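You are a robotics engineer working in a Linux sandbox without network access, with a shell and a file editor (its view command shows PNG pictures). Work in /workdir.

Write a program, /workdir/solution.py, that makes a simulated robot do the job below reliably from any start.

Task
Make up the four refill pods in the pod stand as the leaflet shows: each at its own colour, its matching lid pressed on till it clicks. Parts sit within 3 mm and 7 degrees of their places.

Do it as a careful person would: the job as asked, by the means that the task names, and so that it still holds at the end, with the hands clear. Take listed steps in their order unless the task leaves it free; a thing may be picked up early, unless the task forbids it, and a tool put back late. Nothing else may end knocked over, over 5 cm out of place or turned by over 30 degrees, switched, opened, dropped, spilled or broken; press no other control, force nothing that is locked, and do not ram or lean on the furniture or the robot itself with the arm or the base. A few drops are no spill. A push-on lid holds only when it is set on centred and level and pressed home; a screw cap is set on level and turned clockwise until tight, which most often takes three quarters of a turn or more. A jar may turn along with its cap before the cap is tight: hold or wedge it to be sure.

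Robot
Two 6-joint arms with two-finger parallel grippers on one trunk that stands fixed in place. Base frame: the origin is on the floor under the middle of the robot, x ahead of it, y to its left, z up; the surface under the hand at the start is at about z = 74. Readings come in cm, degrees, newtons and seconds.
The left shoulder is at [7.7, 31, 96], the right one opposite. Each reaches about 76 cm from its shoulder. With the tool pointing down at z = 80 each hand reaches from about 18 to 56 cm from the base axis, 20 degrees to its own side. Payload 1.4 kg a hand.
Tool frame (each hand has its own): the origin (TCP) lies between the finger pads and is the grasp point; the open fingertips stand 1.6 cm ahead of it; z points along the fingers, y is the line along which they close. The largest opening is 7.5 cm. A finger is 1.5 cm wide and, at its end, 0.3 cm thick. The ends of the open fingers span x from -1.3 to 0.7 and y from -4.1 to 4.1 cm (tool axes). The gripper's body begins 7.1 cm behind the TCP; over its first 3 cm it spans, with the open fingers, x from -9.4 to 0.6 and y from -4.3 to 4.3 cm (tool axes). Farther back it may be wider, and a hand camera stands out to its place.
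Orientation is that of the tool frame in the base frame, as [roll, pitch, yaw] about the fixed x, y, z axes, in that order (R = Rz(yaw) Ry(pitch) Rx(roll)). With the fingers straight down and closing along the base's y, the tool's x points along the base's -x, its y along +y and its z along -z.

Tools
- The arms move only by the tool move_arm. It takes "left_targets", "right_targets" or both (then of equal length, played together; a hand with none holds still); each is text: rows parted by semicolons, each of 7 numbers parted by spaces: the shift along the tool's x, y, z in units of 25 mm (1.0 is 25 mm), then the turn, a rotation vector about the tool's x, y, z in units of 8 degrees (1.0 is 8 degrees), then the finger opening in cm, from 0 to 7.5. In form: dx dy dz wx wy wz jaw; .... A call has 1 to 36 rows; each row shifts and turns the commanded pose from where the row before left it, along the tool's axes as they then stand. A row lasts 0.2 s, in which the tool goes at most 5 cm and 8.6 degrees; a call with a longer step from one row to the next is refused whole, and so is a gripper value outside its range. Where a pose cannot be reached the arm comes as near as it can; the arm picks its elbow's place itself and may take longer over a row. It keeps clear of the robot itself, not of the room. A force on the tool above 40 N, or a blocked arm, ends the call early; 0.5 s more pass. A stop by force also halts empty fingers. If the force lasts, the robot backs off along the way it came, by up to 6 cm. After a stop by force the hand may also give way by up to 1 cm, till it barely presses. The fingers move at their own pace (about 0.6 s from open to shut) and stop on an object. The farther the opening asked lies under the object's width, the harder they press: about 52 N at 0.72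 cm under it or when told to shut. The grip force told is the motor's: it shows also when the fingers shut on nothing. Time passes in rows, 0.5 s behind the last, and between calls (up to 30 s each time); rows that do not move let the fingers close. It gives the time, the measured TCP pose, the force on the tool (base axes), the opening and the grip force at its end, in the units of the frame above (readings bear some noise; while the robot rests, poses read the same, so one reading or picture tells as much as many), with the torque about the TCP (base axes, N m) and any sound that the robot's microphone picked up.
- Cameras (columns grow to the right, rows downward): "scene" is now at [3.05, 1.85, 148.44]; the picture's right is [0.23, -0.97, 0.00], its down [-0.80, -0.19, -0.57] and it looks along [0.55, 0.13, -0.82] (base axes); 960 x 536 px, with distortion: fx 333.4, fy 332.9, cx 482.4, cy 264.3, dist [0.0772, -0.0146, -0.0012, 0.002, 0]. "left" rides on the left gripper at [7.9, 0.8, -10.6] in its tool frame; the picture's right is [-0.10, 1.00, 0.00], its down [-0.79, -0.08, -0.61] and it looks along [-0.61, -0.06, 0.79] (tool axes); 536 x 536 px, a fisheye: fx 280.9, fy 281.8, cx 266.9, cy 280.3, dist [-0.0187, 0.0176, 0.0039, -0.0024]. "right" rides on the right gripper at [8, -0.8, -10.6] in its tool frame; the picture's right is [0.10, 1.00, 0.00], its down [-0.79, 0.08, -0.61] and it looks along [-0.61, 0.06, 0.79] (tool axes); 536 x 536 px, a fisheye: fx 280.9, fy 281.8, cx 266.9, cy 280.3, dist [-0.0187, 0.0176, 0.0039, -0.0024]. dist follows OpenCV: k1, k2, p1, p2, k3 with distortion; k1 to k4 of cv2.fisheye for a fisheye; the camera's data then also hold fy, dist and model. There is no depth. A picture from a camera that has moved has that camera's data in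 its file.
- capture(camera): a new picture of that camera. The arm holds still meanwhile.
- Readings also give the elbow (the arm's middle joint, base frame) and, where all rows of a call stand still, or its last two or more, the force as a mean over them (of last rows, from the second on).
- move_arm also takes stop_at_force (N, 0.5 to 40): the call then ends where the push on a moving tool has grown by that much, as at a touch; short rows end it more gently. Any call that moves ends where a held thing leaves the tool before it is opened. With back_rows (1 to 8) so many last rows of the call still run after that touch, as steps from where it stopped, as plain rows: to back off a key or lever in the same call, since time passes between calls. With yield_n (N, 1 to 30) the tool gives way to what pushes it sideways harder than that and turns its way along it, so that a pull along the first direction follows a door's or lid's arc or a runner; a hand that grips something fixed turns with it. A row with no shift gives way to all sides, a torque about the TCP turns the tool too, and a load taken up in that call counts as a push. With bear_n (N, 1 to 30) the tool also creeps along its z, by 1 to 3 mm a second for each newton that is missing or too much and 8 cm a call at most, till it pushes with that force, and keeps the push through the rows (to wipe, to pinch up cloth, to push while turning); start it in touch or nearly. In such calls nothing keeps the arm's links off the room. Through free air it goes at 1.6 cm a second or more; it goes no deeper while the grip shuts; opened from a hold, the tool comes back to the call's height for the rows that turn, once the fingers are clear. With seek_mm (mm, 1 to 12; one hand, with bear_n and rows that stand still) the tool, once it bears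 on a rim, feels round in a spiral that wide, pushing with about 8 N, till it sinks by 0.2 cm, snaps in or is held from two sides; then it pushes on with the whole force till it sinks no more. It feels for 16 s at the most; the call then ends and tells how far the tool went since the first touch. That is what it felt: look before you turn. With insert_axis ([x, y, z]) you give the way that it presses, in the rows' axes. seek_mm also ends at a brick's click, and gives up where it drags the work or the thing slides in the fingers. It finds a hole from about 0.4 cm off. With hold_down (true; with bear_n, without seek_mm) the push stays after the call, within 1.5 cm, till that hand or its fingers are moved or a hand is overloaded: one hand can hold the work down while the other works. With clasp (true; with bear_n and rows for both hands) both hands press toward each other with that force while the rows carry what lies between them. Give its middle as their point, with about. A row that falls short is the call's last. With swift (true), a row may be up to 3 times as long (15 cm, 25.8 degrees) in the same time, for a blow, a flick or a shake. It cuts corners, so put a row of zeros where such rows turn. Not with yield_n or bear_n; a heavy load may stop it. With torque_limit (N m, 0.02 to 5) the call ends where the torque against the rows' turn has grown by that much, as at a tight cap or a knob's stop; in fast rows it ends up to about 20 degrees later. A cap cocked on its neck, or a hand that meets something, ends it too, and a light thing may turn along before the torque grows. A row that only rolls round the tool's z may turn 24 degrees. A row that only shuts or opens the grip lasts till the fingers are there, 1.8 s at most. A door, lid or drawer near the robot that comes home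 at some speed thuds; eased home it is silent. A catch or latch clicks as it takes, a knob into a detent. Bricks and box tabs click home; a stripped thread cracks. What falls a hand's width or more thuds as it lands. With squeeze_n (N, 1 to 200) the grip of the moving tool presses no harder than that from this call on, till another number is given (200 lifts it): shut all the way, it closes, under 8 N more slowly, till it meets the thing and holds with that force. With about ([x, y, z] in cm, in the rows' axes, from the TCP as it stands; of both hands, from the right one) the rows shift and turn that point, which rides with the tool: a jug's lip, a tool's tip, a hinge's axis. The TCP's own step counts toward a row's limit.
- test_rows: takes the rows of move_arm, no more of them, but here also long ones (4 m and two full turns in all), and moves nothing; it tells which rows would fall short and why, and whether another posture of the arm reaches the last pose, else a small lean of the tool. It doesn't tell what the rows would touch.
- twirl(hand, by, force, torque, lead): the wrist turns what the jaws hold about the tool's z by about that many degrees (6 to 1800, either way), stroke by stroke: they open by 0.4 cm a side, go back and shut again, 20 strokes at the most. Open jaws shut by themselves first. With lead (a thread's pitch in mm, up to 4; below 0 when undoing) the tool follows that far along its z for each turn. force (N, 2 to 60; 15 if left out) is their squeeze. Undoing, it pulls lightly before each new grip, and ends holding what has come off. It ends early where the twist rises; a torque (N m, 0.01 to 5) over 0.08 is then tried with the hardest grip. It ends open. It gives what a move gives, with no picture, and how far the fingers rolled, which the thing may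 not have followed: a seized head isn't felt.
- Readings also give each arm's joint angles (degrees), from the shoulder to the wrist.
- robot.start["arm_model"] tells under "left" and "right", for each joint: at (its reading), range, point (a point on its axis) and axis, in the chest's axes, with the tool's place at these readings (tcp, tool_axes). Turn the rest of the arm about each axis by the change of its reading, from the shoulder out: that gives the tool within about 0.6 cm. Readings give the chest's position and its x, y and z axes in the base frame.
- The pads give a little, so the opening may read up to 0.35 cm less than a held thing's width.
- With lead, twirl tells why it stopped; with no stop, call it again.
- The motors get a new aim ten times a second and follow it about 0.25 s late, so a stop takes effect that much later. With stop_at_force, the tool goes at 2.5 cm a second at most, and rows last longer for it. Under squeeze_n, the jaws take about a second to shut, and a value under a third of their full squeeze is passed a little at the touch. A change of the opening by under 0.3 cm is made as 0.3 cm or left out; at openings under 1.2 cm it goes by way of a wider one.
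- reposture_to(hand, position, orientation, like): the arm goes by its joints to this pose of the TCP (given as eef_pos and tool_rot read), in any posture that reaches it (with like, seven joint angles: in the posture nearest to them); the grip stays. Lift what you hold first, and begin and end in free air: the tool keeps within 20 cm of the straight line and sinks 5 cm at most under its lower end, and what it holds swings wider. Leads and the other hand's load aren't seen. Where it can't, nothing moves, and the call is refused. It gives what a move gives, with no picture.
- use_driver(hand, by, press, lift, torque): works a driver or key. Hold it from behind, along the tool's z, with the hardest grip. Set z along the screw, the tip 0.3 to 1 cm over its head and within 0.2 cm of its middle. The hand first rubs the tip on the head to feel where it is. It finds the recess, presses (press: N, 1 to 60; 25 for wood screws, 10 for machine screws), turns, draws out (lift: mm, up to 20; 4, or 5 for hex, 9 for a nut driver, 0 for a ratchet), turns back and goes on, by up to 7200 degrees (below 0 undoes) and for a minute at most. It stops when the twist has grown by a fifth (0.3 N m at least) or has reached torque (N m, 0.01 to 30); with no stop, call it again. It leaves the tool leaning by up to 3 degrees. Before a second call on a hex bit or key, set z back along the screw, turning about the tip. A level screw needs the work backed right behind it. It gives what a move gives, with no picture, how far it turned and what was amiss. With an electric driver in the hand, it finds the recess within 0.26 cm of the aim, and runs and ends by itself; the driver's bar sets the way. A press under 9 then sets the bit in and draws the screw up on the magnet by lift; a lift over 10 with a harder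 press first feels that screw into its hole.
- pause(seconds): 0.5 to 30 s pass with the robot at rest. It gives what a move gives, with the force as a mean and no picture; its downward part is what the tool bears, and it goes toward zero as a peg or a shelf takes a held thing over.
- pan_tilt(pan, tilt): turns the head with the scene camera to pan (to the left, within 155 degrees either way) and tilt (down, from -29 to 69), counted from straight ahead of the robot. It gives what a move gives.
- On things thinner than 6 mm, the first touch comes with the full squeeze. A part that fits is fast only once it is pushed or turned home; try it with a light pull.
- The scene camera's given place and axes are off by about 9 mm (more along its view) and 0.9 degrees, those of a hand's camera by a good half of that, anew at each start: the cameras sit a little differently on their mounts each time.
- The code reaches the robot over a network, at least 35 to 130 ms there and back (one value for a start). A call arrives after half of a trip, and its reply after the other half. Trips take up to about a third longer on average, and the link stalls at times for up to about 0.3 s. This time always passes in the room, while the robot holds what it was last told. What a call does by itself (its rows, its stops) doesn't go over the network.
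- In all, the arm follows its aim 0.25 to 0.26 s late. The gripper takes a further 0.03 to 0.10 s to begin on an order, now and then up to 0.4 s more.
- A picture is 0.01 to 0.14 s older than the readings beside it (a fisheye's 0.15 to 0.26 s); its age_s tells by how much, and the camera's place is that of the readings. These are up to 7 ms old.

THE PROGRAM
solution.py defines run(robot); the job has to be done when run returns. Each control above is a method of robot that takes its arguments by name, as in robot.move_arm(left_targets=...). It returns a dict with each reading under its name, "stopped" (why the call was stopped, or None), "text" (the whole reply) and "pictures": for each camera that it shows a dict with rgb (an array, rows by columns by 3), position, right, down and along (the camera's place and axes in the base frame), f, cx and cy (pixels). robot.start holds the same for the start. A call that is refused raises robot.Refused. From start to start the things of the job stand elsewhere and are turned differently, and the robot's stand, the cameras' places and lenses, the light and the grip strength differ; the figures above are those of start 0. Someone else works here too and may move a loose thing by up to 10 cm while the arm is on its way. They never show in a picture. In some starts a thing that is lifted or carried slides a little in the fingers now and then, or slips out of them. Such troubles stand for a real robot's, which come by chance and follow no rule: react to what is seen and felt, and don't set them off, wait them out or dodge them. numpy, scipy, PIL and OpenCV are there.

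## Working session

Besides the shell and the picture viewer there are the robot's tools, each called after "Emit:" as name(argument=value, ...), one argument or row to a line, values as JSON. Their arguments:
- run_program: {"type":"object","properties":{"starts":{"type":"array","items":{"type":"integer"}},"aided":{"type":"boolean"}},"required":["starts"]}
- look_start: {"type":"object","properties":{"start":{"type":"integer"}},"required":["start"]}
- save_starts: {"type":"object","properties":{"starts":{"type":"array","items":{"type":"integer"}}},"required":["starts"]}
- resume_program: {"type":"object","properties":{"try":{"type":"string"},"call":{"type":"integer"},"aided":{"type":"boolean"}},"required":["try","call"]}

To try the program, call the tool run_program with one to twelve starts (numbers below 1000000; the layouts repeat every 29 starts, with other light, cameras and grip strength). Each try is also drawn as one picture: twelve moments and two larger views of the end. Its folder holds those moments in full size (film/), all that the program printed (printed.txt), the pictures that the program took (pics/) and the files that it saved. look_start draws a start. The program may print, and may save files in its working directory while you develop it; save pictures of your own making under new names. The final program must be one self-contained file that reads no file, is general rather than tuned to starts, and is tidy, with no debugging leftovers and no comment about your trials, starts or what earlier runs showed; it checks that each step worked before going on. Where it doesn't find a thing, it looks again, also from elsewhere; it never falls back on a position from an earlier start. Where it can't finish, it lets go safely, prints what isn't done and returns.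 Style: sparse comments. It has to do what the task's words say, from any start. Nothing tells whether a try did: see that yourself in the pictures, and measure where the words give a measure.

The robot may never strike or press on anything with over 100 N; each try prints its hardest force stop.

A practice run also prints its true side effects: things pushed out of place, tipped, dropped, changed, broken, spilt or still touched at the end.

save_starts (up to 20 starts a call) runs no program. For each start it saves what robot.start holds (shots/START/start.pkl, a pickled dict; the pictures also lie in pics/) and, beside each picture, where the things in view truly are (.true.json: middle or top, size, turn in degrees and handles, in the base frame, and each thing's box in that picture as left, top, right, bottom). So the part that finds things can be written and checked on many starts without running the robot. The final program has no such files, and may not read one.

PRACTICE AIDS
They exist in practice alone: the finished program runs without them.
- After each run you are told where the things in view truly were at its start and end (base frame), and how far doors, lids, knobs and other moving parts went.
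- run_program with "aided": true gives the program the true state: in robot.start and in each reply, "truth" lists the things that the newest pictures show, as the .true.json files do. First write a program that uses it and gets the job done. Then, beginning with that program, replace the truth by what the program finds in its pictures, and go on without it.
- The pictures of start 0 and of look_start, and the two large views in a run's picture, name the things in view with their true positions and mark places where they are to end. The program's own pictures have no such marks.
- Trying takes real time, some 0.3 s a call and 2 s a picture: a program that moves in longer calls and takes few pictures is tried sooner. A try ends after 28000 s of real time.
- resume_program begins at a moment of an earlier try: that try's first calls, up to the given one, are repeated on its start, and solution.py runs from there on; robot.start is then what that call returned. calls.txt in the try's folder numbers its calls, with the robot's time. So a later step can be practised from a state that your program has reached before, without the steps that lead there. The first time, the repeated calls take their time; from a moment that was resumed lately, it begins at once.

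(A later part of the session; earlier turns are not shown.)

Emit:
run_program(
  starts=[107,108,109,110,111,112,113,114,115,116,117,118],
)

```text
start 107: the program ran to its end; ended at 537 s after 356 calls; force stops 0; side effects: none; picture: runs/026_start107/film.png
truly, at the start (base frame, cm): pod stand middle [40.5, 5.5, 75.8], turned -92.0 degrees; pod cup middle [49.3, 27.8, 76.1], turned -9.0 degrees; coffee basket middle [44.3, 44.0, 76.3], turned -9.0 degrees; spreader disc middle [45.0, -17.0, 75.0], turned -2.0 degrees; pod cup middle [45.6, 51.5, 76.1], turned -9.0 degrees; coffee basket middle [41.8, 29.0, 76.3], turned -9.0 degrees; spreader disc middle [43.9, -32.7, 75.0], turned 3.0 degrees; pod cup middle [43.1, 36.5, 76.1], turned -9.0 degrees; coffee basket middle [53.1, 50.3, 76.3], turned -9.0 degrees; spreader disc middle [51.0, -24.6, 75.0], turned 3.0 degrees; pod cup middle [51.8, 42.8, 76.1], turned -9.0 degrees; coffee basket middle [52.2, 35.0, 76.3], turned -165.0 degrees; spreader disc middle [51.9, -39.8, 75.0], turned 3.0 degrees; pod lid middle [44.3, -40.2, 75.6], turned 3.0 degrees; pod lid middle [50.6, -17.1, 75.6], turned 3.0 degrees; pod lid middle [43.4, -25.1, 75.6], turned 3.0 degrees
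truly, at the end (base frame, cm): pod stand middle [40.5, 5.5, 75.8], turned -92.0 degrees; pod cup middle [40.8, 17.1, 77.7], turned -28.0 degrees; pod cup middle [40.7, 9.3, 77.7], turned -67.0 degrees; pod cup middle [40.4, 1.6, 77.7], turned -58.0 degrees; pod cup middle [40.2, -6.2, 77.7], turned -83.0 degrees; pod lid middle [40.8, 17.1, 80.0], turned 98.0 degrees; pod lid middle [40.7, 9.3, 80.0], turned 36.0 degrees; pod lid middle [40.4, 1.6, 80.0], turned 38.0 degrees; pod lid middle [40.3, -6.2, 80.1], turned 40.0 degrees; pod tray middle [47.4, 39.7, 74.6], turned -99.0 degrees; pod lid tray middle [47.4, -28.7, 74.6], turned -87.0 degrees
red pod: made up, lid clicked
yellow pod: made up, lid clicked
green pod: made up, lid clicked
blue pod: made up, lid clicked

start 108: the program ran to its end; ended at 725 s after 447 calls; force stops 0; side effects: none; picture: runs/026_start108/film.png
truly, at the start (base frame, cm): pod stand middle [43.2, 14.6, 75.8], turned 128.0 degrees; pod cup middle [55.1, 41.3, 76.1], turned 1.0 degrees; coffee basket middle [45.9, 55.8, 76.3], turned -179.0 degrees; spreader disc middle [43.5, -7.1, 75.0], turned 0.0 degrees; pod cup middle [47.0, 63.9, 76.1], turned 1.0 degrees; coffee basket middle [47.5, 41.1, 76.3], turned 1.0 degrees; spreader disc middle [43.5, -22.3, 75.0], turned 0.0 degrees; pod cup middle [47.3, 48.7, 76.1], turned 1.0 degrees; coffee basket middle [54.6, 64.1, 76.3], turned 1.0 degrees; spreader disc middle [51.1, -14.7, 75.0], turned 0.0 degrees; pod cup middle [54.7, 56.5, 76.1], turned 1.0 degrees; coffee basket middle [54.9, 48.9, 76.3], turned 1.0 degrees; spreader disc middle [51.1, -29.9, 75.0], turned 0.0 degrees; pod lid middle [43.5, -29.9, 75.6], turned 0.0 degrees; pod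 lid middle [51.1, -7.1, 75.6], turned 0.0 degrees; pod lid middle [43.5, -14.7, 75.6], turned 0.0 degrees
truly, at the end (base frame, cm): pod stand middle [43.2, 14.6, 75.8], turned 128.0 degrees; pod cup middle [50.5, 5.4, 77.7], turned -39.0 degrees; pod cup middle [45.7, 11.5, 77.7], turned -60.0 degrees; pod cup middle [40.8, 17.6, 77.7], turned -43.0 degrees; pod cup middle [35.9, 23.8, 77.7], turned -37.0 degrees; pod lid middle [50.5, 5.4, 80.0], turned 70.0 degrees; pod lid middle [45.7, 11.5, 80.1], turned 47.0 degrees; pod lid middle [40.8, 17.6, 80.0], turned 58.0 degrees; pod lid middle [35.9, 23.8, 80.0], turned 77.0 degrees; pod lid tray middle [47.3, -18.5, 74.6], turned -90.0 degrees; pod tray middle [51.0, 52.6, 74.6], turned -89.0 degrees
red pod: made up, lid clicked
yellow pod: made up, lid clicked
green pod: made up, lid clicked
blue pod: made up, lid clicked

start 109: the program ran to its end; ended at 843 s after 545 calls; force stops 0; side effects: none; picture: runs/026_start109/film.png
truly, at the start (base frame, cm): pod stand middle [46.6, 9.9, 75.8], turned -157.0 degrees; pod cup middle [51.1, 34.3, 76.1], turned -2.0 degrees; coffee basket middle [45.7, 49.5, 76.3], turned 129.0 degrees; spreader disc middle [43.5, -12.1, 75.0], turned 0.0 degrees; pod cup middle [44.3, 57.4, 76.1], turned -2.0 degrees; coffee basket middle [43.5, 34.6, 76.3], turned -2.0 degrees; spreader disc middle [43.5, -27.3, 75.0], turned 0.0 degrees; pod cup middle [43.8, 42.2, 76.1], turned -2.0 degrees; coffee basket middle [51.9, 57.1, 76.3], turned -2.0 degrees; spreader disc middle [52.0, -20.8, 75.0], turned 122.0 degrees; pod cup middle [53.1, 51.1, 76.1], turned 79.0 degrees; coffee basket middle [51.4, 41.9, 76.3], turned -2.0 degrees; spreader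 disc middle [51.1, -34.9, 75.0], turned 0.0 degrees; pod lid middle [43.5, -34.9, 75.6], turned 0.0 degrees; pod lid middle [51.1, -12.1, 75.6], turned 0.0 degrees; pod lid middle [43.5, -19.7, 75.6], turned 0.0 degrees
truly, at the end (base frame, cm): pod stand middle [46.6, 10.0, 75.8], turned -157.0 degrees; pod cup middle [57.4, 14.5, 77.7], turned -24.0 degrees; pod cup middle [50.2, 11.5, 77.7], turned -61.0 degrees; pod cup middle [43.1, 8.4, 77.7], turned -50.0 degrees; pod cup middle [35.8, 5.3, 77.7], turned 14.0 degrees; pod lid middle [57.4, 14.5, 80.0], turned 99.0 degrees; pod lid middle [50.2, 11.5, 80.0], turned 102.0 degrees; pod lid middle [43.1, 8.4, 80.0], turned 31.0 degrees; pod lid middle [35.8, 5.3, 80.0], turned 20.0 degrees; pod lid tray middle [47.3, -23.5, 74.6], turned -90.0 degrees; pod tray middle [47.7, 45.8, 74.6], turned -92.0 degrees
Trouble: the lid did not sit right
Trouble: the blue lid did not go in
Trouble: the blue lid has caught on the rim
Trouble: the blue lid did not go in
Trouble: the lid did not sit right
red pod: made up, lid clicked
yellow pod: made up, lid clicked
green pod: made up, lid clicked
blue pod: made up, lid clicked

start 110: the program ran to its end; ended at 701 s after 460 calls; force stops 0; side effects: none; picture: runs/026_start110/film.png
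truly, at the start (base frame, cm): pod stand middle [45.9, 18.7, 75.8], turned -143.0 degrees; pod cup middle [52.4, 38.9, 76.1], turned -2.0 degrees; coffee basket middle [44.1, 53.3, 76.3], turned -172.0 degrees; spreader disc middle [45.5, -6.3, 75.0], turned 7.0 degrees; pod cup middle [45.7, 62.0, 76.1], turned -2.0 degrees; coffee basket middle [44.8, 39.2, 76.3], turned -2.0 degrees; spreader disc middle [43.5, -22.3, 75.0], turned 0.0 degrees; pod cup middle [45.1, 46.8, 76.1], turned -2.0 degrees; coffee basket middle [53.3, 61.7, 76.3], turned -2.0 degrees; spreader disc middle [49.9, -16.4, 75.0], turned 28.0 degrees; pod cup middle [53.0, 54.1, 76.1], turned -2.0 degrees; coffee basket middle [52.7, 46.5, 76.3], turned -2.0 degrees; spreader disc middle [51.1, -29.9, 75.0], turned 0.0 degrees; pod lid middle [43.5, -29.9, 75.6], turned 0.0 degrees; pod lid middle [51.1, -7.1, 75.6], turned 0.0 degrees; pod lid middle [43.5, -14.7, 75.6], turned 0.0 degrees
truly, at the end (base frame, cm): pod stand middle [45.9, 18.7, 75.8], turned -143.0 degrees; pod cup middle [55.2, 25.7, 77.7], turned -19.0 degrees; pod cup middle [49.0, 21.1, 77.7], turned -53.0 degrees; coffee basket middle [36.6, 11.8, 78.2], turned -45.0 degrees; pod cup middle [42.8, 16.4, 77.7], turned -51.0 degrees; spreader disc middle [36.5, 11.9, 80.1], turned 67.0 degrees; pod cup middle [36.6, 11.7, 77.7], turned -61.0 degrees; pod lid middle [55.2, 25.7, 80.0], turned 88.0 degrees; pod lid middle [49.0, 21.1, 80.0], turned 59.0 degrees; pod lid middle [42.8, 16.4, 80.0], turned 59.0 degrees; pod lid middle [36.6, 11.7, 80.0], turned 44.0 degrees; pod lid tray middle [47.3, -18.5, 74.6], turned -90.0 degrees; pod tray middle [49.1, 50.5, 74.6], turned -92.0 degrees
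red pod: made up, lid clicked
yellow pod: made up, lid clicked
green pod: made up, lid clicked
blue pod: made up, lid clicked

start 111: the program ran to its end; ended at 667 s after 437 calls; force stops 0; side effects: none; picture: runs/026_start111/film.png
truly, at the start (base frame, cm): pod stand middle [41.5, 18.0, 75.8], turned 8.0 degrees; pod cup middle [51.2, 38.9, 76.1], turned -7.0 degrees; coffee basket middle [45.5, 54.9, 76.3], turned -7.0 degrees; spreader disc middle [43.5, -7.1, 75.0], turned 0.0 degrees; pod cup middle [46.3, 62.5, 76.1], turned -7.0 degrees; coffee basket middle [43.7, 39.8, 76.3], turned -7.0 degrees; spreader disc middle [43.5, -22.3, 75.0], turned 0.0 degrees; pod cup middle [44.1, 48.3, 76.1], turned -110.0 degrees; coffee basket middle [53.9, 61.6, 76.3], turned -7.0 degrees; spreader disc middle [51.1, -14.7, 75.0], turned 0.0 degrees; pod cup middle [53.0, 54.0, 76.1], turned -7.0 degrees; coffee basket middle [52.1, 46.5, 76.3], turned -7.0 degrees; spreader disc middle [51.1, -29.9, 75.0], turned 0.0 degrees; pod lid middle [43.5, -29.9, 75.6], turned 0.0 degrees; pod lid middle [51.1, -7.1, 75.6], turned 0.0 degrees; pod lid middle [43.5, -14.7, 75.6], turned 0.0 degrees
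truly, at the end (base frame, cm): pod stand middle [41.5, 18.0, 75.8], turned 8.0 degrees; pod cup middle [29.9, 16.5, 77.7], turned -45.0 degrees; pod cup middle [37.6, 17.5, 77.7], turned -66.0 degrees; coffee basket middle [29.9, 16.4, 78.2], turned -48.0 degrees; pod cup middle [45.4, 18.6, 77.7], turned -150.0 degrees; pod cup middle [53.1, 19.6, 77.7], turned -43.0 degrees; spreader disc middle [29.9, 16.3, 80.1], turned 61.0 degrees; pod lid middle [29.9, 16.5, 80.0], turned 64.0 degrees; pod lid middle [37.6, 17.5, 80.0], turned 50.0 degrees; pod lid middle [45.4, 18.6, 80.0], turned 62.0 degrees; pod lid middle [53.1, 19.6, 80.0], turned 77.0 degrees; pod lid tray middle [47.3, -18.5, 74.6], turned -90.0 degrees; pod tray middle [48.8, 50.7, 74.6], turned -97.0 degrees
red pod: made up, lid clicked
yellow pod: made up, lid clicked
green pod: made up, lid clicked
blue pod: made up, lid clicked

start 112: the program ran to its end; ended at 837 s after 490 calls; force stops 0; side effects: none; picture: runs/026_start112/film.png
truly, at the start (base frame, cm): pod stand middle [45.6, 19.1, 75.8], turned -173.0 degrees; pod cup middle [52.1, 42.3, 76.1], turned 14.0 degrees; coffee basket middle [41.0, 55.2, 76.3], turned 14.0 degrees; spreader disc middle [43.5, -7.1, 75.0], turned 0.0 degrees; pod cup middle [39.2, 62.5, 76.1], turned 14.0 degrees; coffee basket middle [44.7, 40.4, 76.3], turned 14.0 degrees; spreader disc middle [43.5, -22.3, 75.0], turned 0.0 degrees; pod cup middle [42.9, 47.8, 76.1], turned 14.0 degrees; coffee basket middle [46.5, 64.4, 76.3], turned 14.0 degrees; spreader disc middle [52.8, -13.5, 75.0], turned -91.0 degrees; pod cup middle [48.4, 57.0, 76.1], turned 14.0 degrees; coffee basket middle [50.2, 49.6, 76.3], turned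 14.0 degrees; spreader disc middle [51.1, -29.9, 75.0], turned 0.0 degrees; pod lid middle [43.5, -29.9, 75.6], turned 0.0 degrees; pod lid middle [51.1, -7.1, 75.6], turned 0.0 degrees; pod lid middle [43.5, -14.7, 75.6], turned 0.0 degrees
truly, at the end (base frame, cm): pod stand middle [45.6, 19.1, 75.8], turned -173.0 degrees; pod cup middle [57.3, 20.4, 77.7], turned -13.0 degrees; coffee basket middle [34.1, 17.8, 78.2], turned -19.0 degrees; pod cup middle [49.5, 19.5, 77.7], turned -45.0 degrees; pod cup middle [41.7, 18.6, 77.7], turned -30.0 degrees; spreader disc middle [34.2, 17.8, 80.1], turned -44.0 degrees; pod cup middle [34.1, 17.7, 77.7], turned -41.0 degrees; pod lid middle [57.3, 20.4, 80.0], turned 58.0 degrees; pod lid middle [49.5, 19.5, 80.0], turned 61.0 degrees; pod lid middle [41.7, 18.6, 80.0], turned 58.0 degrees; pod lid middle [34.1, 17.7, 80.0], turned 50.0 degrees; pod tray middle [45.6, 52.4, 74.6], turned -76.0 degrees; pod lid tray middle [47.3, -18.5, 74.6], turned -90.0 degrees
Trouble: the basket slipped out of the hand
Trouble: a basket has left its place
Trouble: the red lid did not go in
red pod: made up, lid clicked
yellow pod: made up, lid clicked
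green pod: made up, lid clicked
blue pod: made up, lid clicked

start 113: the program ran to its end; ended at 647 s after 421 calls; force stops 0; side effects: none; picture: runs/026_start113/film.png
truly, at the start (base frame, cm): pod stand middle [40.6, 6.4, 75.8], turned -1.0 degrees; pod cup middle [53.6, 31.6, 76.1], turned 2.0 degrees; coffee basket middle [45.6, 46.6, 76.3], turned 2.0 degrees; spreader disc middle [43.5, -12.1, 75.0], turned 0.0 degrees; pod cup middle [45.3, 54.2, 76.1], turned 2.0 degrees; coffee basket middle [46.0, 31.4, 76.3], turned 2.0 degrees; spreader disc middle [43.5, -27.3, 75.0], turned 0.0 degrees; pod cup middle [45.8, 39.0, 76.1], turned 2.0 degrees; coffee basket middle [52.9, 54.4, 76.3], turned 2.0 degrees; spreader disc middle [51.1, -19.7, 75.0], turned 0.0 degrees; pod cup middle [53.2, 46.8, 76.1], turned 2.0 degrees; coffee basket middle [53.4, 39.2, 76.3], turned 2.0 degrees; spreader disc middle [51.1, -34.9, 75.0], turned 0.0 degrees; pod lid middle [43.5, -34.9, 75.6], turned 0.0 degrees; pod lid middle [51.1, -12.1, 75.6], turned 0.0 degrees; pod lid middle [43.5, -19.7, 75.6], turned 0.0 degrees
truly, at the end (base frame, cm): pod stand middle [40.6, 6.4, 75.8], turned -1.0 degrees; pod cup middle [29.0, 6.6, 77.7], turned -46.0 degrees; pod cup middle [36.8, 6.5, 77.7], turned -68.0 degrees; coffee basket middle [29.0, 6.6, 78.2], turned -46.0 degrees; spreader disc middle [29.1, 6.7, 80.1], turned 51.0 degrees; pod cup middle [44.6, 6.4, 77.7], turned -43.0 degrees; pod cup middle [52.4, 6.2, 77.7], turned -45.0 degrees; pod lid middle [29.0, 6.6, 80.0], turned 64.0 degrees; pod lid middle [36.8, 6.5, 80.0], turned -48.0 degrees; pod lid middle [44.6, 6.4, 80.0], turned 28.0 degrees; pod lid middle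 [52.4, 6.2, 80.0], turned 68.0 degrees; pod lid tray middle [47.3, -23.5, 74.6], turned -90.0 degrees; pod tray middle [49.5, 42.9, 74.6], turned -88.0 degrees
Trouble: the lid did not sit right
red pod: made up, lid clicked
yellow pod: made up, lid clicked
green pod: made up, lid clicked
blue pod: made up, lid clicked

start 114: the program ran to its end; ended at 589 s after 373 calls; force stops 0; side effects: none; picture: runs/026_start114/film.png
truly, at the start (base frame, cm): pod stand middle [40.6, 3.9, 75.8], turned -159.0 degrees; pod cup middle [52.8, 30.8, 76.1], turned 15.0 degrees; coffee basket middle [41.2, 42.1, 76.3], turned -114.0 degrees; spreader disc middle [41.7, -17.9, 75.0], turned -135.0 degrees; pod cup middle [39.4, 50.7, 76.1], turned 15.0 degrees; coffee basket middle [45.5, 28.8, 76.3], turned 15.0 degrees; spreader disc middle [43.5, -32.3, 75.0], turned 0.0 degrees; pod cup middle [43.5, 36.1, 76.1], turned 15.0 degrees; coffee basket middle [46.7, 52.8, 76.3], turned 15.0 degrees; spreader disc middle [51.1, -24.7, 75.0], turned 0.0 degrees; pod cup middle [48.8, 45.5, 76.1], turned 15.0 degrees; coffee basket middle [52.2, 40.0, 76.3], turned 178.0 degrees; spreader disc middle [51.1, -39.9, 75.0], turned 0.0 degrees; pod lid middle [43.5, -39.9, 75.6], turned 0.0 degrees; pod lid middle [51.1, -17.1, 75.6], turned 0.0 degrees; pod lid middle [43.5, -24.7, 75.6], turned 0.0 degrees
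truly, at the end (base frame, cm): pod stand middle [40.6, 3.9, 75.8], turned -159.0 degrees; pod cup middle [51.5, 8.2, 77.7], turned -11.0 degrees; coffee basket middle [29.7, -0.3, 78.2], turned 173.0 degrees; pod cup middle [44.3, 5.4, 77.7], turned -49.0 degrees; coffee basket middle [37.0, 2.6, 78.2], turned -28.0 degrees; spreader disc middle [37.1, 2.6, 80.1], turned 48.0 degrees; pod cup middle [37.0, 2.5, 77.7], turned -37.0 degrees; coffee basket middle [44.2, 5.3, 78.2], turned -48.0 degrees; spreader disc middle [44.2, 5.4, 80.1], turned 35.0 degrees; pod cup middle [29.7, -0.3, 77.7], turned -58.0 degrees; spreader disc middle [29.8, -0.3, 80.1], turned 62.0 degrees; pod lid middle [51.5, 8.2, 80.0], turned 20.0 degrees; pod lid middle [44.3, 5.4, 80.0], turned 27.0 degrees; pod lid middle [37.0, 2.5, 80.0], turned 33.0 degrees; pod lid middle [29.7, -0.3, 80.0], turned 55.0 degrees; pod tray middle [46.1, 40.8, 74.6], turned -75.0 degrees
red pod: made up, lid clicked
yellow pod: made up, lid clicked
green pod: made up, lid clicked
blue pod: made up, lid clicked

start 115: the program ran to its end; ended at 695 s after 425 calls; force stops 0; side effects: none; picture: runs/026_start115/film.png
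truly, at the start (base frame, cm): pod stand middle [40.5, 18.7, 75.8], turned 130.0 degrees; pod cup middle [51.0, 42.3, 76.1], turned 6.0 degrees; coffee basket middle [41.9, 56.6, 76.3], turned 6.0 degrees; spreader disc middle [43.5, -2.1, 75.0], turned 0.0 degrees; pod cup middle [41.1, 64.2, 76.1], turned 6.0 degrees; coffee basket middle [43.4, 41.5, 76.3], turned 6.0 degrees; spreader disc middle [43.5, -17.3, 75.0], turned 0.0 degrees; pod cup middle [42.7, 49.1, 76.1], turned 6.0 degrees; coffee basket middle [48.7, 65.0, 76.3], turned 6.0 degrees; spreader disc middle [52.8, -10.4, 75.0], turned -49.0 degrees; pod cup middle [49.5, 57.4, 76.1], turned 6.0 degrees; coffee basket middle [50.2, 49.9, 76.3], turned 6.0 degrees; spreader disc middle [51.1, -24.9, 75.0], turned 0.0 degrees; pod lid middle [43.5, -24.9, 75.6], turned 0.0 degrees; pod lid middle [51.8, -3.1, 75.6], turned 171.0 degrees; pod lid middle [43.5, -9.7, 75.6], turned 0.0 degrees
truly, at the end (base frame, cm): pod stand middle [40.5, 18.7, 75.8], turned 130.0 degrees; pod cup middle [48.0, 9.7, 77.7], turned -36.0 degrees; pod cup middle [43.0, 15.7, 77.7], turned -60.0 degrees; pod cup middle [37.9, 21.7, 77.7], turned -38.0 degrees; pod cup middle [32.9, 27.7, 77.7], turned -32.0 degrees; pod lid middle [48.0, 9.7, 80.0], turned 64.0 degrees; pod lid middle [43.0, 15.7, 80.0], turned -144.0 degrees; pod lid middle [37.9, 21.7, 80.0], turned 30.0 degrees; pod lid middle [32.9, 27.7, 80.0], turned 78.0 degrees; pod tray middle [46.1, 53.3, 74.6], turned -84.0 degrees; pod lid tray middle [47.3, -13.5, 74.6], turned -90.0 degrees
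red pod: made up, lid clicked
yellow pod: made up, lid clicked
green pod: made up, lid clicked
blue pod: made up, lid clicked

start 116: the program ran to its end; ended at 747 s after 475 calls; force stops 0; side effects: none; picture: runs/026_start116/film.png
truly, at the start (base frame, cm): pod stand middle [48.1, 19.7, 75.8], turned 172.0 degrees; pod cup middle [57.4, 43.5, 76.1], turned 8.0 degrees; coffee basket middle [46.9, 56.2, 76.3], turned 162.0 degrees; spreader disc middle [47.3, -2.0, 75.0], turned -21.0 degrees; pod cup middle [46.8, 65.1, 76.1], turned 8.0 degrees; coffee basket middle [49.9, 42.5, 76.3], turned 8.0 degrees; spreader disc middle [48.5, -17.3, 75.0], turned 0.0 degrees; pod cup middle [48.9, 50.0, 76.1], turned 8.0 degrees; coffee basket middle [54.4, 66.1, 76.3], turned 8.0 degrees; spreader disc middle [56.1, -9.7, 75.0], turned 0.0 degrees; pod cup middle [55.4, 58.6, 76.1], turned 8.0 degrees; coffee basket middle [56.4, 51.0, 76.3], turned 8.0 degrees; spreader disc middle [56.1, -24.9, 75.0], turned 0.0 degrees; pod lid middle [48.5, -24.9, 75.6], turned 0.0 degrees; pod lid middle [56.1, -2.1, 75.6], turned 0.0 degrees; pod lid middle [48.5, -9.7, 75.6], turned 0.0 degrees
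truly, at the end (base frame, cm): pod stand middle [48.1, 19.7, 75.8], turned 172.0 degrees; pod cup middle [59.7, 18.1, 77.7], turned -18.0 degrees; pod cup middle [52.0, 19.1, 77.7], turned -48.0 degrees; pod cup middle [44.2, 20.2, 77.7], turned -30.0 degrees; pod cup middle [36.5, 21.3, 77.7], turned -40.0 degrees; pod lid middle [59.7, 18.1, 80.0], turned 56.0 degrees; pod lid middle [52.0, 19.1, 80.0], turned 56.0 degrees; pod lid middle [44.2, 20.3, 80.1], turned 59.0 degrees; pod lid middle [36.5, 21.3, 80.0], turned 66.0 degrees; pod tray middle [52.1, 54.3, 74.6], turned -82.0 degrees; pod lid tray middle [52.3, -13.5, 74.6], turned -90.0 degrees
Trouble: a basket has left its place
Trouble: the red lid did not go in
red pod: made up, lid clicked
yellow pod: made up, lid clicked
green pod: made up, lid clicked
blue pod: made up, lid clicked

start 117: the program ran to its end; ended at 712 s after 441 calls; force stops 0; side effects: none; picture: runs/026_start117/film.png
truly, at the start (base frame, cm): pod stand middle [48.7, 20.0, 75.8], turned -76.0 degrees; pod cup middle [54.0, 45.7, 76.1], turned 0.0 degrees; coffee basket middle [46.3, 60.9, 76.3], turned 0.0 degrees; spreader disc middle [43.5, -2.1, 75.0], turned 0.0 degrees; pod cup middle [46.3, 68.5, 76.1], turned 0.0 degrees; coffee basket middle [46.4, 45.7, 76.3], turned 0.0 degrees; spreader disc middle [43.5, -17.3, 75.0], turned 0.0 degrees; pod cup middle [46.4, 53.3, 76.1], turned 0.0 degrees; coffee basket middle [53.9, 68.5, 76.3], turned 0.0 degrees; spreader disc middle [51.1, -9.7, 75.0], turned 0.0 degrees; pod cup middle [53.9, 60.9, 76.1], turned 0.0 degrees; coffee basket middle [54.0, 53.3, 76.3], turned 0.0 degrees; spreader disc middle [51.1, -24.9, 75.0], turned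 0.0 degrees; pod lid middle [43.5, -24.9, 75.6], turned 0.0 degrees; pod lid middle [51.1, -2.1, 75.6], turned 0.0 degrees; pod lid middle [43.5, -9.7, 75.6], turned 0.0 degrees
truly, at the end (base frame, cm): pod stand middle [48.7, 20.0, 75.8], turned -76.0 degrees; pod cup middle [45.9, 31.3, 77.7], turned -16.0 degrees; pod cup middle [47.7, 23.8, 77.7], turned -52.0 degrees; pod cup middle [49.6, 16.2, 77.7], turned -45.0 degrees; pod cup middle [51.5, 8.7, 77.7], turned -27.0 degrees; pod lid middle [45.9, 31.3, 80.0], turned 92.0 degrees; pod lid middle [47.7, 23.8, 80.1], turned 59.0 degrees; pod lid middle [49.6, 16.2, 80.0], turned 30.0 degrees; pod lid middle [51.5, 8.7, 80.0], turned 59.0 degrees; pod lid tray middle [47.3, -13.5, 74.6], turned -90.0 degrees; pod tray middle [50.1, 57.1, 74.6], turned -90.0 degrees
Trouble: a cup has left its place
red pod: made up, lid clicked
yellow pod: made up, lid clicked
green pod: made up, lid clicked
blue pod: made up, lid clicked

start 118: the program ran to its end; ended at 650 s after 419 calls; force stops 0; side effects: none; picture: runs/026_start118/film.png
truly, at the start (base frame, cm): pod stand middle [42.2, 15.7, 75.8], turned 98.0 degrees; pod cup middle [51.4, 40.0, 76.1], turned -2.0 degrees; coffee basket middle [42.9, 55.2, 76.3], turned -14.0 degrees; spreader disc middle [44.2, -6.8, 75.0], turned 174.0 degrees; pod cup middle [44.6, 63.0, 76.1], turned -2.0 degrees; coffee basket middle [43.8, 40.3, 76.3], turned -2.0 degrees; spreader disc middle [43.8, -22.2, 75.0], turned 3.0 degrees; pod cup middle [44.1, 47.9, 76.1], turned -2.0 degrees; coffee basket middle [52.2, 62.8, 76.3], turned -2.0 degrees; spreader disc middle [51.0, -14.2, 75.0], turned 3.0 degrees; pod cup middle [51.9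, 55.2, 76.1], turned -2.0 degrees; coffee basket middle [51.7, 47.6, 76.3], turned -2.0 degrees; spreader disc middle [51.8, -29.4, 75.0], turned 3.0 degrees; pod lid middle [44.2, -29.8, 75.6], turned 3.0 degrees; pod lid middle [50.6, -6.6, 75.6], turned 3.0 degrees; pod lid middle [43.4, -14.6, 75.6], turned 3.0 degrees
truly, at the end (base frame, cm): pod stand middle [42.2, 15.7, 75.8], turned 98.0 degrees; pod cup middle [43.9, 4.1, 77.7], turned -51.0 degrees; pod cup middle [42.8, 11.8, 77.7], turned -68.0 degrees; pod cup middle [41.6, 19.5, 77.7], turned -44.0 degrees; pod cup middle [40.4, 27.3, 77.7], turned -37.0 degrees; pod lid middle [43.9, 4.1, 80.0], turned 46.0 degrees; pod lid middle [42.8, 11.8, 80.1], turned -6.0 degrees; pod lid middle [41.6, 19.5, 80.0], turned 33.0 degrees; pod lid middle [40.4, 27.3, 80.0], turned 85.0 degrees; pod lid tray middle [47.4, -18.2, 74.6], turned -87.0 degrees; pod tray middle [48.0, 51.5, 74.6], turned -92.0 degrees
Trouble: the disc did not go in
Trouble: the disc did not go in
Trouble: the green lid did not go in
red pod: made up, lid clicked
yellow pod: made up, lid clicked
green pod: made up, lid clicked
blue pod: made up, lid clicked
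```

View /workdir/runs/026_start109/film.png

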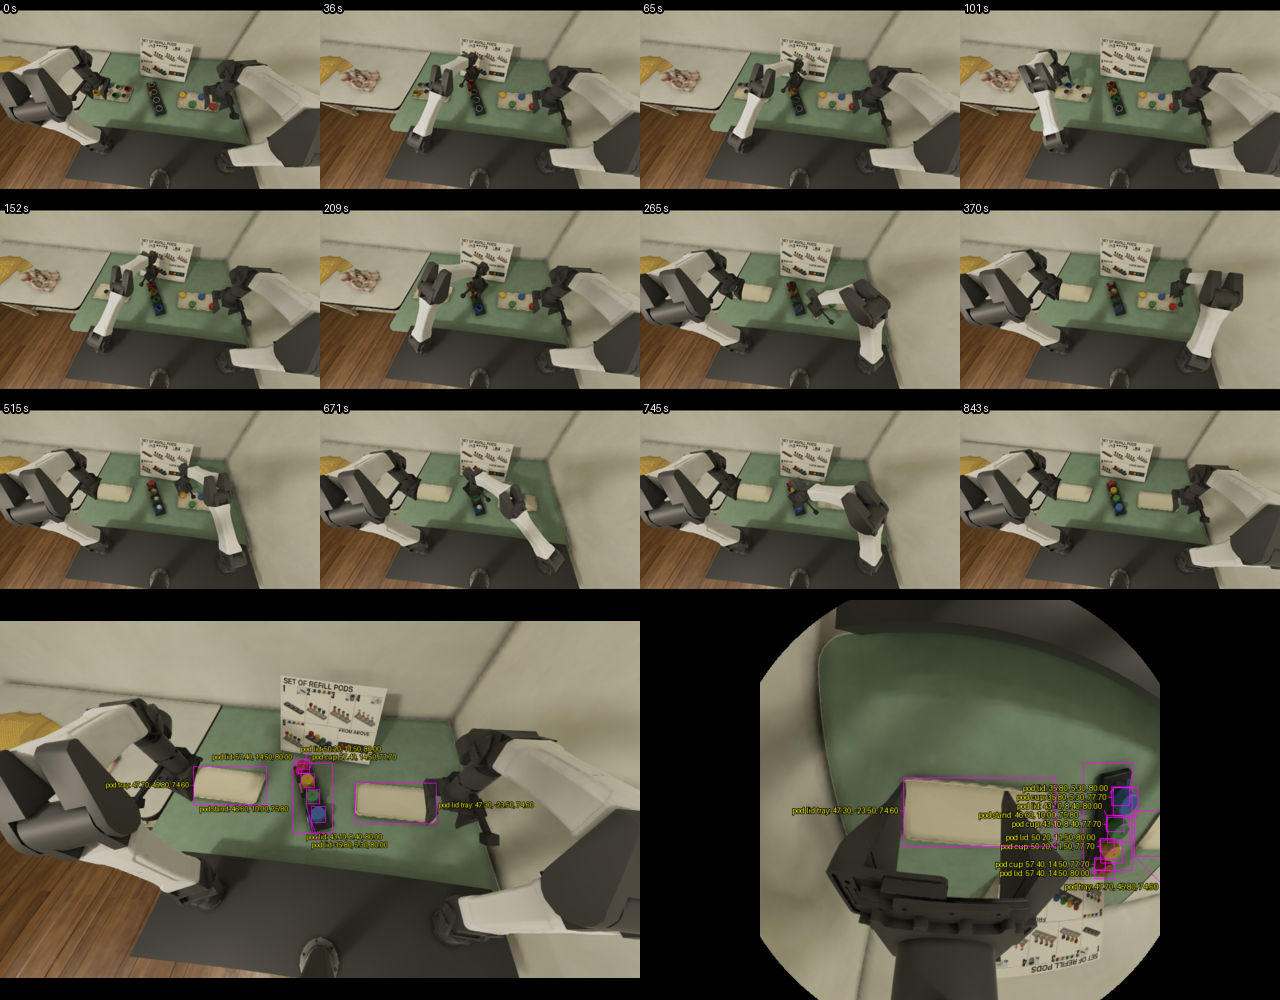

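```bash
cd /workdir; ls runs/026_start109 runs/026_start109/pics | head -30; cat runs/026_start109/printed.txt; tail -5 runs/026_start109/calls.txt; grep -c . runs/02[0-3]_*/debug.txt >/dev/null; grep -hE "TROUBLE" runs/020_*/debug.txt runs/021_*/debug.txt | sed -E 's/#[0-9]+ //; s/(red|green|blue|yellow) //' | sort | uniq -c | sort -rn; ls -d runs/020_* runs/021_* | wc -l
```

```text
runs/026_start109:
calls.txt
film
film.png
pics
printed.txt
solution.py

runs/026_start109/pics:
000_left.json
000_left.png
000_right.json
000_right.png
000_scene.json
000_scene.png
005_left.json
005_left.png
009_left.json
009_left.png
013_left.json
013_left.png
021_left.json
021_left.png
031_left.json
031_left.png
035_left.json
035_left.png
043_left.json
043_left.png
055_left.json
Trouble: the lid did not sit right
Trouble: the blue lid did not go in
Trouble: the blue lid has caught on the rim
Trouble: the blue lid did not go in
Trouble: the lid did not sit right
red pod: made up, lid clicked
yellow pod: made up, lid clicked
green pod: made up, lid clicked
blue pod: made up, lid clicked
541 834.7 s move_arm
542 836.5 s move_arm
543 837.6 s move_arm
544 839.0 s move_arm
545 843.0 s move_arm
      9 TROUBLE the fallen basket cannot be taken
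      7 TROUBLE the disc did not go in
      6 TROUBLE a basket has left its place
      3 TROUBLE no cup is to be seen
      3 TROUBLE a disc has left its place
      2 TROUBLE the lid did not go in
      2 TROUBLE the basket slipped out of the hand
      2 TROUBLE a cup has left its place
      1 TROUBLE the lid slipped out of the hand
      1 TROUBLE the fingers did not get round the cup
      1 TROUBLE the cup slipped out of the hand
24
```

```bash
cd /workdir; ./mk.sh; diff <(cat src_021/b_arm.py src_021/c_job.py) <(cat src/b_arm.py src/c_job.py) | head -400
```

```text
56c56,57
<         self.clicked |= any('snap' in line or 'click' in line for line in reply.get('text', '').splitlines() if 'heard' in line)
---
>         sounds = [line for line in reply.get('text', '').splitlines() if 'heard' in line]
>         self.clicked |= any('snap' in sound or 'click' in sound for sound in sounds)
125c126
<         room = min(joints[3:, 1].min() - 6.5, (pos + rot @ self.lens[0])[1] - 4.0) - self.right_bound
---
>         camera = pos + rot @ self.lens[0]
127c128,131
<         return ok and not stretched and room > 0 and flat_distance(joints[4], joints[0]) > 26
---
>         from_trunk = np.linalg.norm(np.vstack([camera, joints[3:]])[:, :2], 4, axis=1).min()  # a rounded box
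>         cramped = flat_distance(joints[4], joints[0]) < 26 or from_trunk < 21
>         clear = min(joints[3:, 1].min() - 6.5, camera[1] - 4.0) > self.right_bound
>         return ok and clear and not stretched and not cramped
135c139,140
<         return [(pos, self.deviation(q)[1] @ self.forward(q)[1]) for pos, q in zip(np.linspace(start[0], goal[0], 7), angles)]
---
>         places = np.linspace(start[0], goal[0], 7)
>         return [(pos, self.deviation(q)[1] @ self.forward(q)[1]) for pos, q in zip(places, angles)]
163c168,169
<         return pos - np.clip((pos - self.pose()[0]) @ out, -0.3, 0.3) * stretch / (1 + 0.6 * stretch) * (0.6 * out + 0.9 * UP)
---
>         step = np.clip((pos - self.pose()[0]) @ out, -0.3, 0.3)
>         return pos - step * stretch / (1 + 0.6 * stretch) * (0.6 * out + 0.9 * UP)
198a205,206
> LID_TILTS = (-42 * DEG, 49 * DEG)  # the same, holding a lid on its side
> TIPPING = {'cup': 24 * DEG, 'basket': 24 * DEG, 'disc': 85 * DEG, 'lid': 40 * DEG}  # from less, a part drops upright
209,210c217,218
< class Missing(Trouble):
<     """A search all over the table was in vain."""
---
> class Bump(Trouble):
>     """The hand has met something on its way."""
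213a222,226
> class Hopeless(Trouble):
>     """A step cannot work as long as things are as they are."""
>     weight = 8
> 
> 
219,220c232,234
< def grasp_pose(part, yaw, tilt):
<     rot = tool(yaw, tilt)
---
> def grasp_pose(part, yaw, tilt, roll=0.0):
>     """The hand's pose on a part; roll is about the axis of one that lies."""
>     rot = turn(part.rot[:, 2] * roll) @ tool(yaw, tilt)
222c236,237
<         return above((part.middle() - rot @ (GRIP - 0.2 * UP), rot), part.top(-1) + 0.35)
---
>         floor = part.top(-1) + 0.35 + abs(rot[2, 1]) * wide_opening(part) / 2
>         return above((part.middle() - rot @ (GRIP - 0.2 * UP), rot), floor)
256c271,272
<         self.arms = [Arm(robot, 'left', PARK['right'][1] + 9), Arm(robot, 'right', wall_y(robot.start['pictures']['scene']))]
---
>         self.arms = [Arm(robot, 'left', PARK['right'][1] + 9),
>                      Arm(robot, 'right', wall_y(robot.start['pictures']['scene']))]
285c301
<         found = view.find_parts(centre, span)
---
>         found = view.find_parts({kind: self.lacking(kind) for kind in KINDS}, centre, span)
300a317,320
>     def lacking(self, kind):
>         """The pods that have no part of this kind yet."""
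>         return [colour for colour in COLOURS if self.counts[colour] <= KINDS.index(kind)]
> 
390c410
<         place = np.array([x, max(y, arm.right_bound + 14), z])
---
>         place = np.array([min(x, LEAFLET_X - 9), max(y, arm.right_bound + 14), z])
396c416
<         self.travel(arm, (place, rot))
---
>         self.travel(arm, (place, rot), within=5.0)
405c425
<         raise Missing('the stand is not to be seen')
---
>         raise Hopeless('the stand is not to be seen')
414c434
<                 wanted = sum(not self.done(kind, other) for other in COLOURS)
---
>                 wanted = len(self.lacking(kind))
446a467,469
>         if stopped:
>             arm.move((arm.pose()[0] + 4 * UP, None), pace=1.5)
>             raise Bump(f'the {arm.side} hand has met something')
448c471
<     def travel(self, arm, goal):
---
>     def travel(self, arm, goal, within=0.8):
457c480,481
<                 poses = [raised(pose, max(0.0, max(tops) + max(1.8, hang) + 1.0 - pose[0][2])) for pose in (start, goal)]
---
>                 level = max(tops) + max(1.8, hang) + 1.0
>                 poses = [raised(pose, max(0.0, level - pose[0][2])) for pose in (start, goal)]
461c485
<             if apart(arm.pose(), goal)[0] < 0.8:
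---
>             if apart(arm.pose(), goal)[0] < within:
490c514,515
<         return 3 * sum(flat_distance(place, part.middle()) < 2 and abs(yaw - other) < 25 * DEG for place, other in self.balks)
---
>         return 3 * sum(flat_distance(place, part.middle()) < 2 and abs(yaw - other) < 25 * DEG
>                        for place, other in self.balks)
511c536
<         """The tilt and the heading of the grasp that lets the wrist turn a fallen part up the farthest."""
---
>         """Heading, tilt and roll of the grasp that lets the wrist turn a fallen part up the farthest."""
513c538
<         swings = np.arange(-90, 91, 15) * DEG
---
>         swings, rolls = np.arange(-90, 91, 15) * DEG, [0.0]
516a542
>             rolls = np.arange(-24, 25, 8) * DEG
518,525c544,550
<         for swing in swings:
<             for tilt in np.linspace(*TILTS, 11):
<                 pose = grasp_pose(part, bearing + swing, tilt)
<                 need, gap = upright_tilt(axis @ pose[1]), clearance(pose, wide_opening(part), self.things())
<                 cost = abs(need - np.clip(need, *TILTS)) / (12 * DEG) + abs(swing) + abs(tilt) + 6 * max(0.0, 0.7 - gap)
<                 if gap > -0.8:
<                     options.append((cost + self.balk_cost(part, bearing + swing), tilt, bearing + swing))
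<         return next(((tilt, yaw) for _, tilt, yaw in sorted(options) if arm.can_work_at(grasp_pose(part, yaw, tilt))), None)
---
>         for grasp in product(bearing + np.array(swings), np.linspace(*TILTS, 11), rolls):
>             (yaw, tilt, roll), pose = grasp, grasp_pose(part, *grasp)
>             need, gap = upright_tilt(axis @ pose[1]), clearance(pose, wide_opening(part), self.things())
>             cost = abs(need - np.clip(need, *TILTS)) / (12 * DEG) + abs(yaw - bearing) + abs(tilt) + 10 * abs(roll)
>             if gap > -0.8:
>                 options.append((cost + 6 * max(0.0, 0.7 - gap) + self.balk_cost(part, yaw), grasp))
>         return next((grasp for _, grasp in sorted(options) if arm.can_work_at(grasp_pose(part, *grasp))), None)
553c578,579
<                 grasp = self.best_yaw(arm, resting(part.kind, None, spot.pos, LYING[part.kind], 0.0), *TILTS)
---
>                 lying = resting(part.kind, None, spot.pos, LYING[part.kind], 0.0)
>                 grasp = self.best_yaw(arm, lying, self.held_tilt(arm), *TILTS)
562c588
<         tilt = upright_tilt(arm.held.rot[:, 2])
---
>         kind, tilt = arm.held.kind, upright_tilt(arm.held.rot[:, 2])
565,566c591,593
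<         left = tilt - np.clip(tilt, *TILTS)
<         return np.clip(tilt - np.sign(left) * LYING[arm.held.kind] * (abs(left) > 24 * DEG), *TILTS)
---
>         if abs(tilt - np.clip(tilt, *TILTS)) < TIPPING[kind]:
>             return np.clip(tilt, *TILTS)
>         return np.clip(tilt - np.sign(tilt) * LYING[kind], *(LID_TILTS if kind == 'lid' else TILTS))
604c631,636
<         arm = self.nearest_arms(part.pos)[0]
---
>         for arm in self.nearest_arms(part.pos):
>             grasp = self.righting_plan(arm, part)
>             if grasp:
>                 break
>         else:
>             raise Hopeless(f'the fallen {part} cannot be taken')
606,610c638
<         plan = self.righting_plan(arm, part)
<         if plan is None:
<             raise Trouble(f'the fallen {part} cannot be taken')
<         tilt, yaw = plan
<         trace('plan', arm, part, 'up', plan)
---
>         trace('plan', arm, part, 'up roll %d' % (grasp[2] / DEG), grasp[1::-1])
612c640,641
<         self.travel(arm, raised(grasp_pose(part, yaw, tilt), 5.0))
---
>         self.lost_at, self.trying = tuple(part.middle()[:2]), (part.middle(), grasp[0])
>         self.travel(arm, raised(grasp_pose(part, *grasp), 5.0))
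616,618c645
<         self.lost_at = tuple(part.middle()[:2])
<         self.trying = part.middle(), yaw
<         self.grasp(arm, part, grasp_pose(part, yaw, tilt), 5.0)
---
>         self.grasp(arm, part, grasp_pose(part, *grasp), 5.0)
811c838
<             raise Missing(f'no {kind} is to be seen')
---
>             raise Hopeless(f'no {kind} is to be seen')
871,872c898,899
<         for _ in range(30):
<             if self.done(kind, colour) or troubles > 7:
---
>         for _ in range(20):
>             if self.done(kind, colour) or troubles >= Hopeless.weight:
880,882c907,912
<         for step, kind in enumerate(KINDS):
<             for colour in sorted(COLOURS, key=lambda c: -flat_distance(self.stand.hole(c), self.arms[0].points[0])):
<                 if self.counts[colour] >= step:
---
>         tried = set()
>         for kind in 2 * KINDS:  # a step that has failed gets further turns, once others have cleared the table
>             for colour in 2 * sorted(COLOURS, key=lambda c: -flat_distance(self.stand.hole(c), self.arms[0].points[0])):
>                 state = kind, colour, sum(self.counts.values()) + len(self.closed)
>                 if self.counts[colour] >= KINDS.index(kind) and state not in tried:
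>                     tried.add(state)
889,890c919,920
<             lacking = [kind for kind in KINDS if not self.done(kind, colour)]
<             print(f'{colour} pod: ' + (f'not done: {", ".join(lacking)}' if lacking else 'made up, lid clicked'))
---
>             undone = ', '.join(kind for kind in KINDS if not self.done(kind, colour))
>             print(f'{colour} pod: ' + (f'not done: {undone}' if undone else 'made up, lid clicked'))
```

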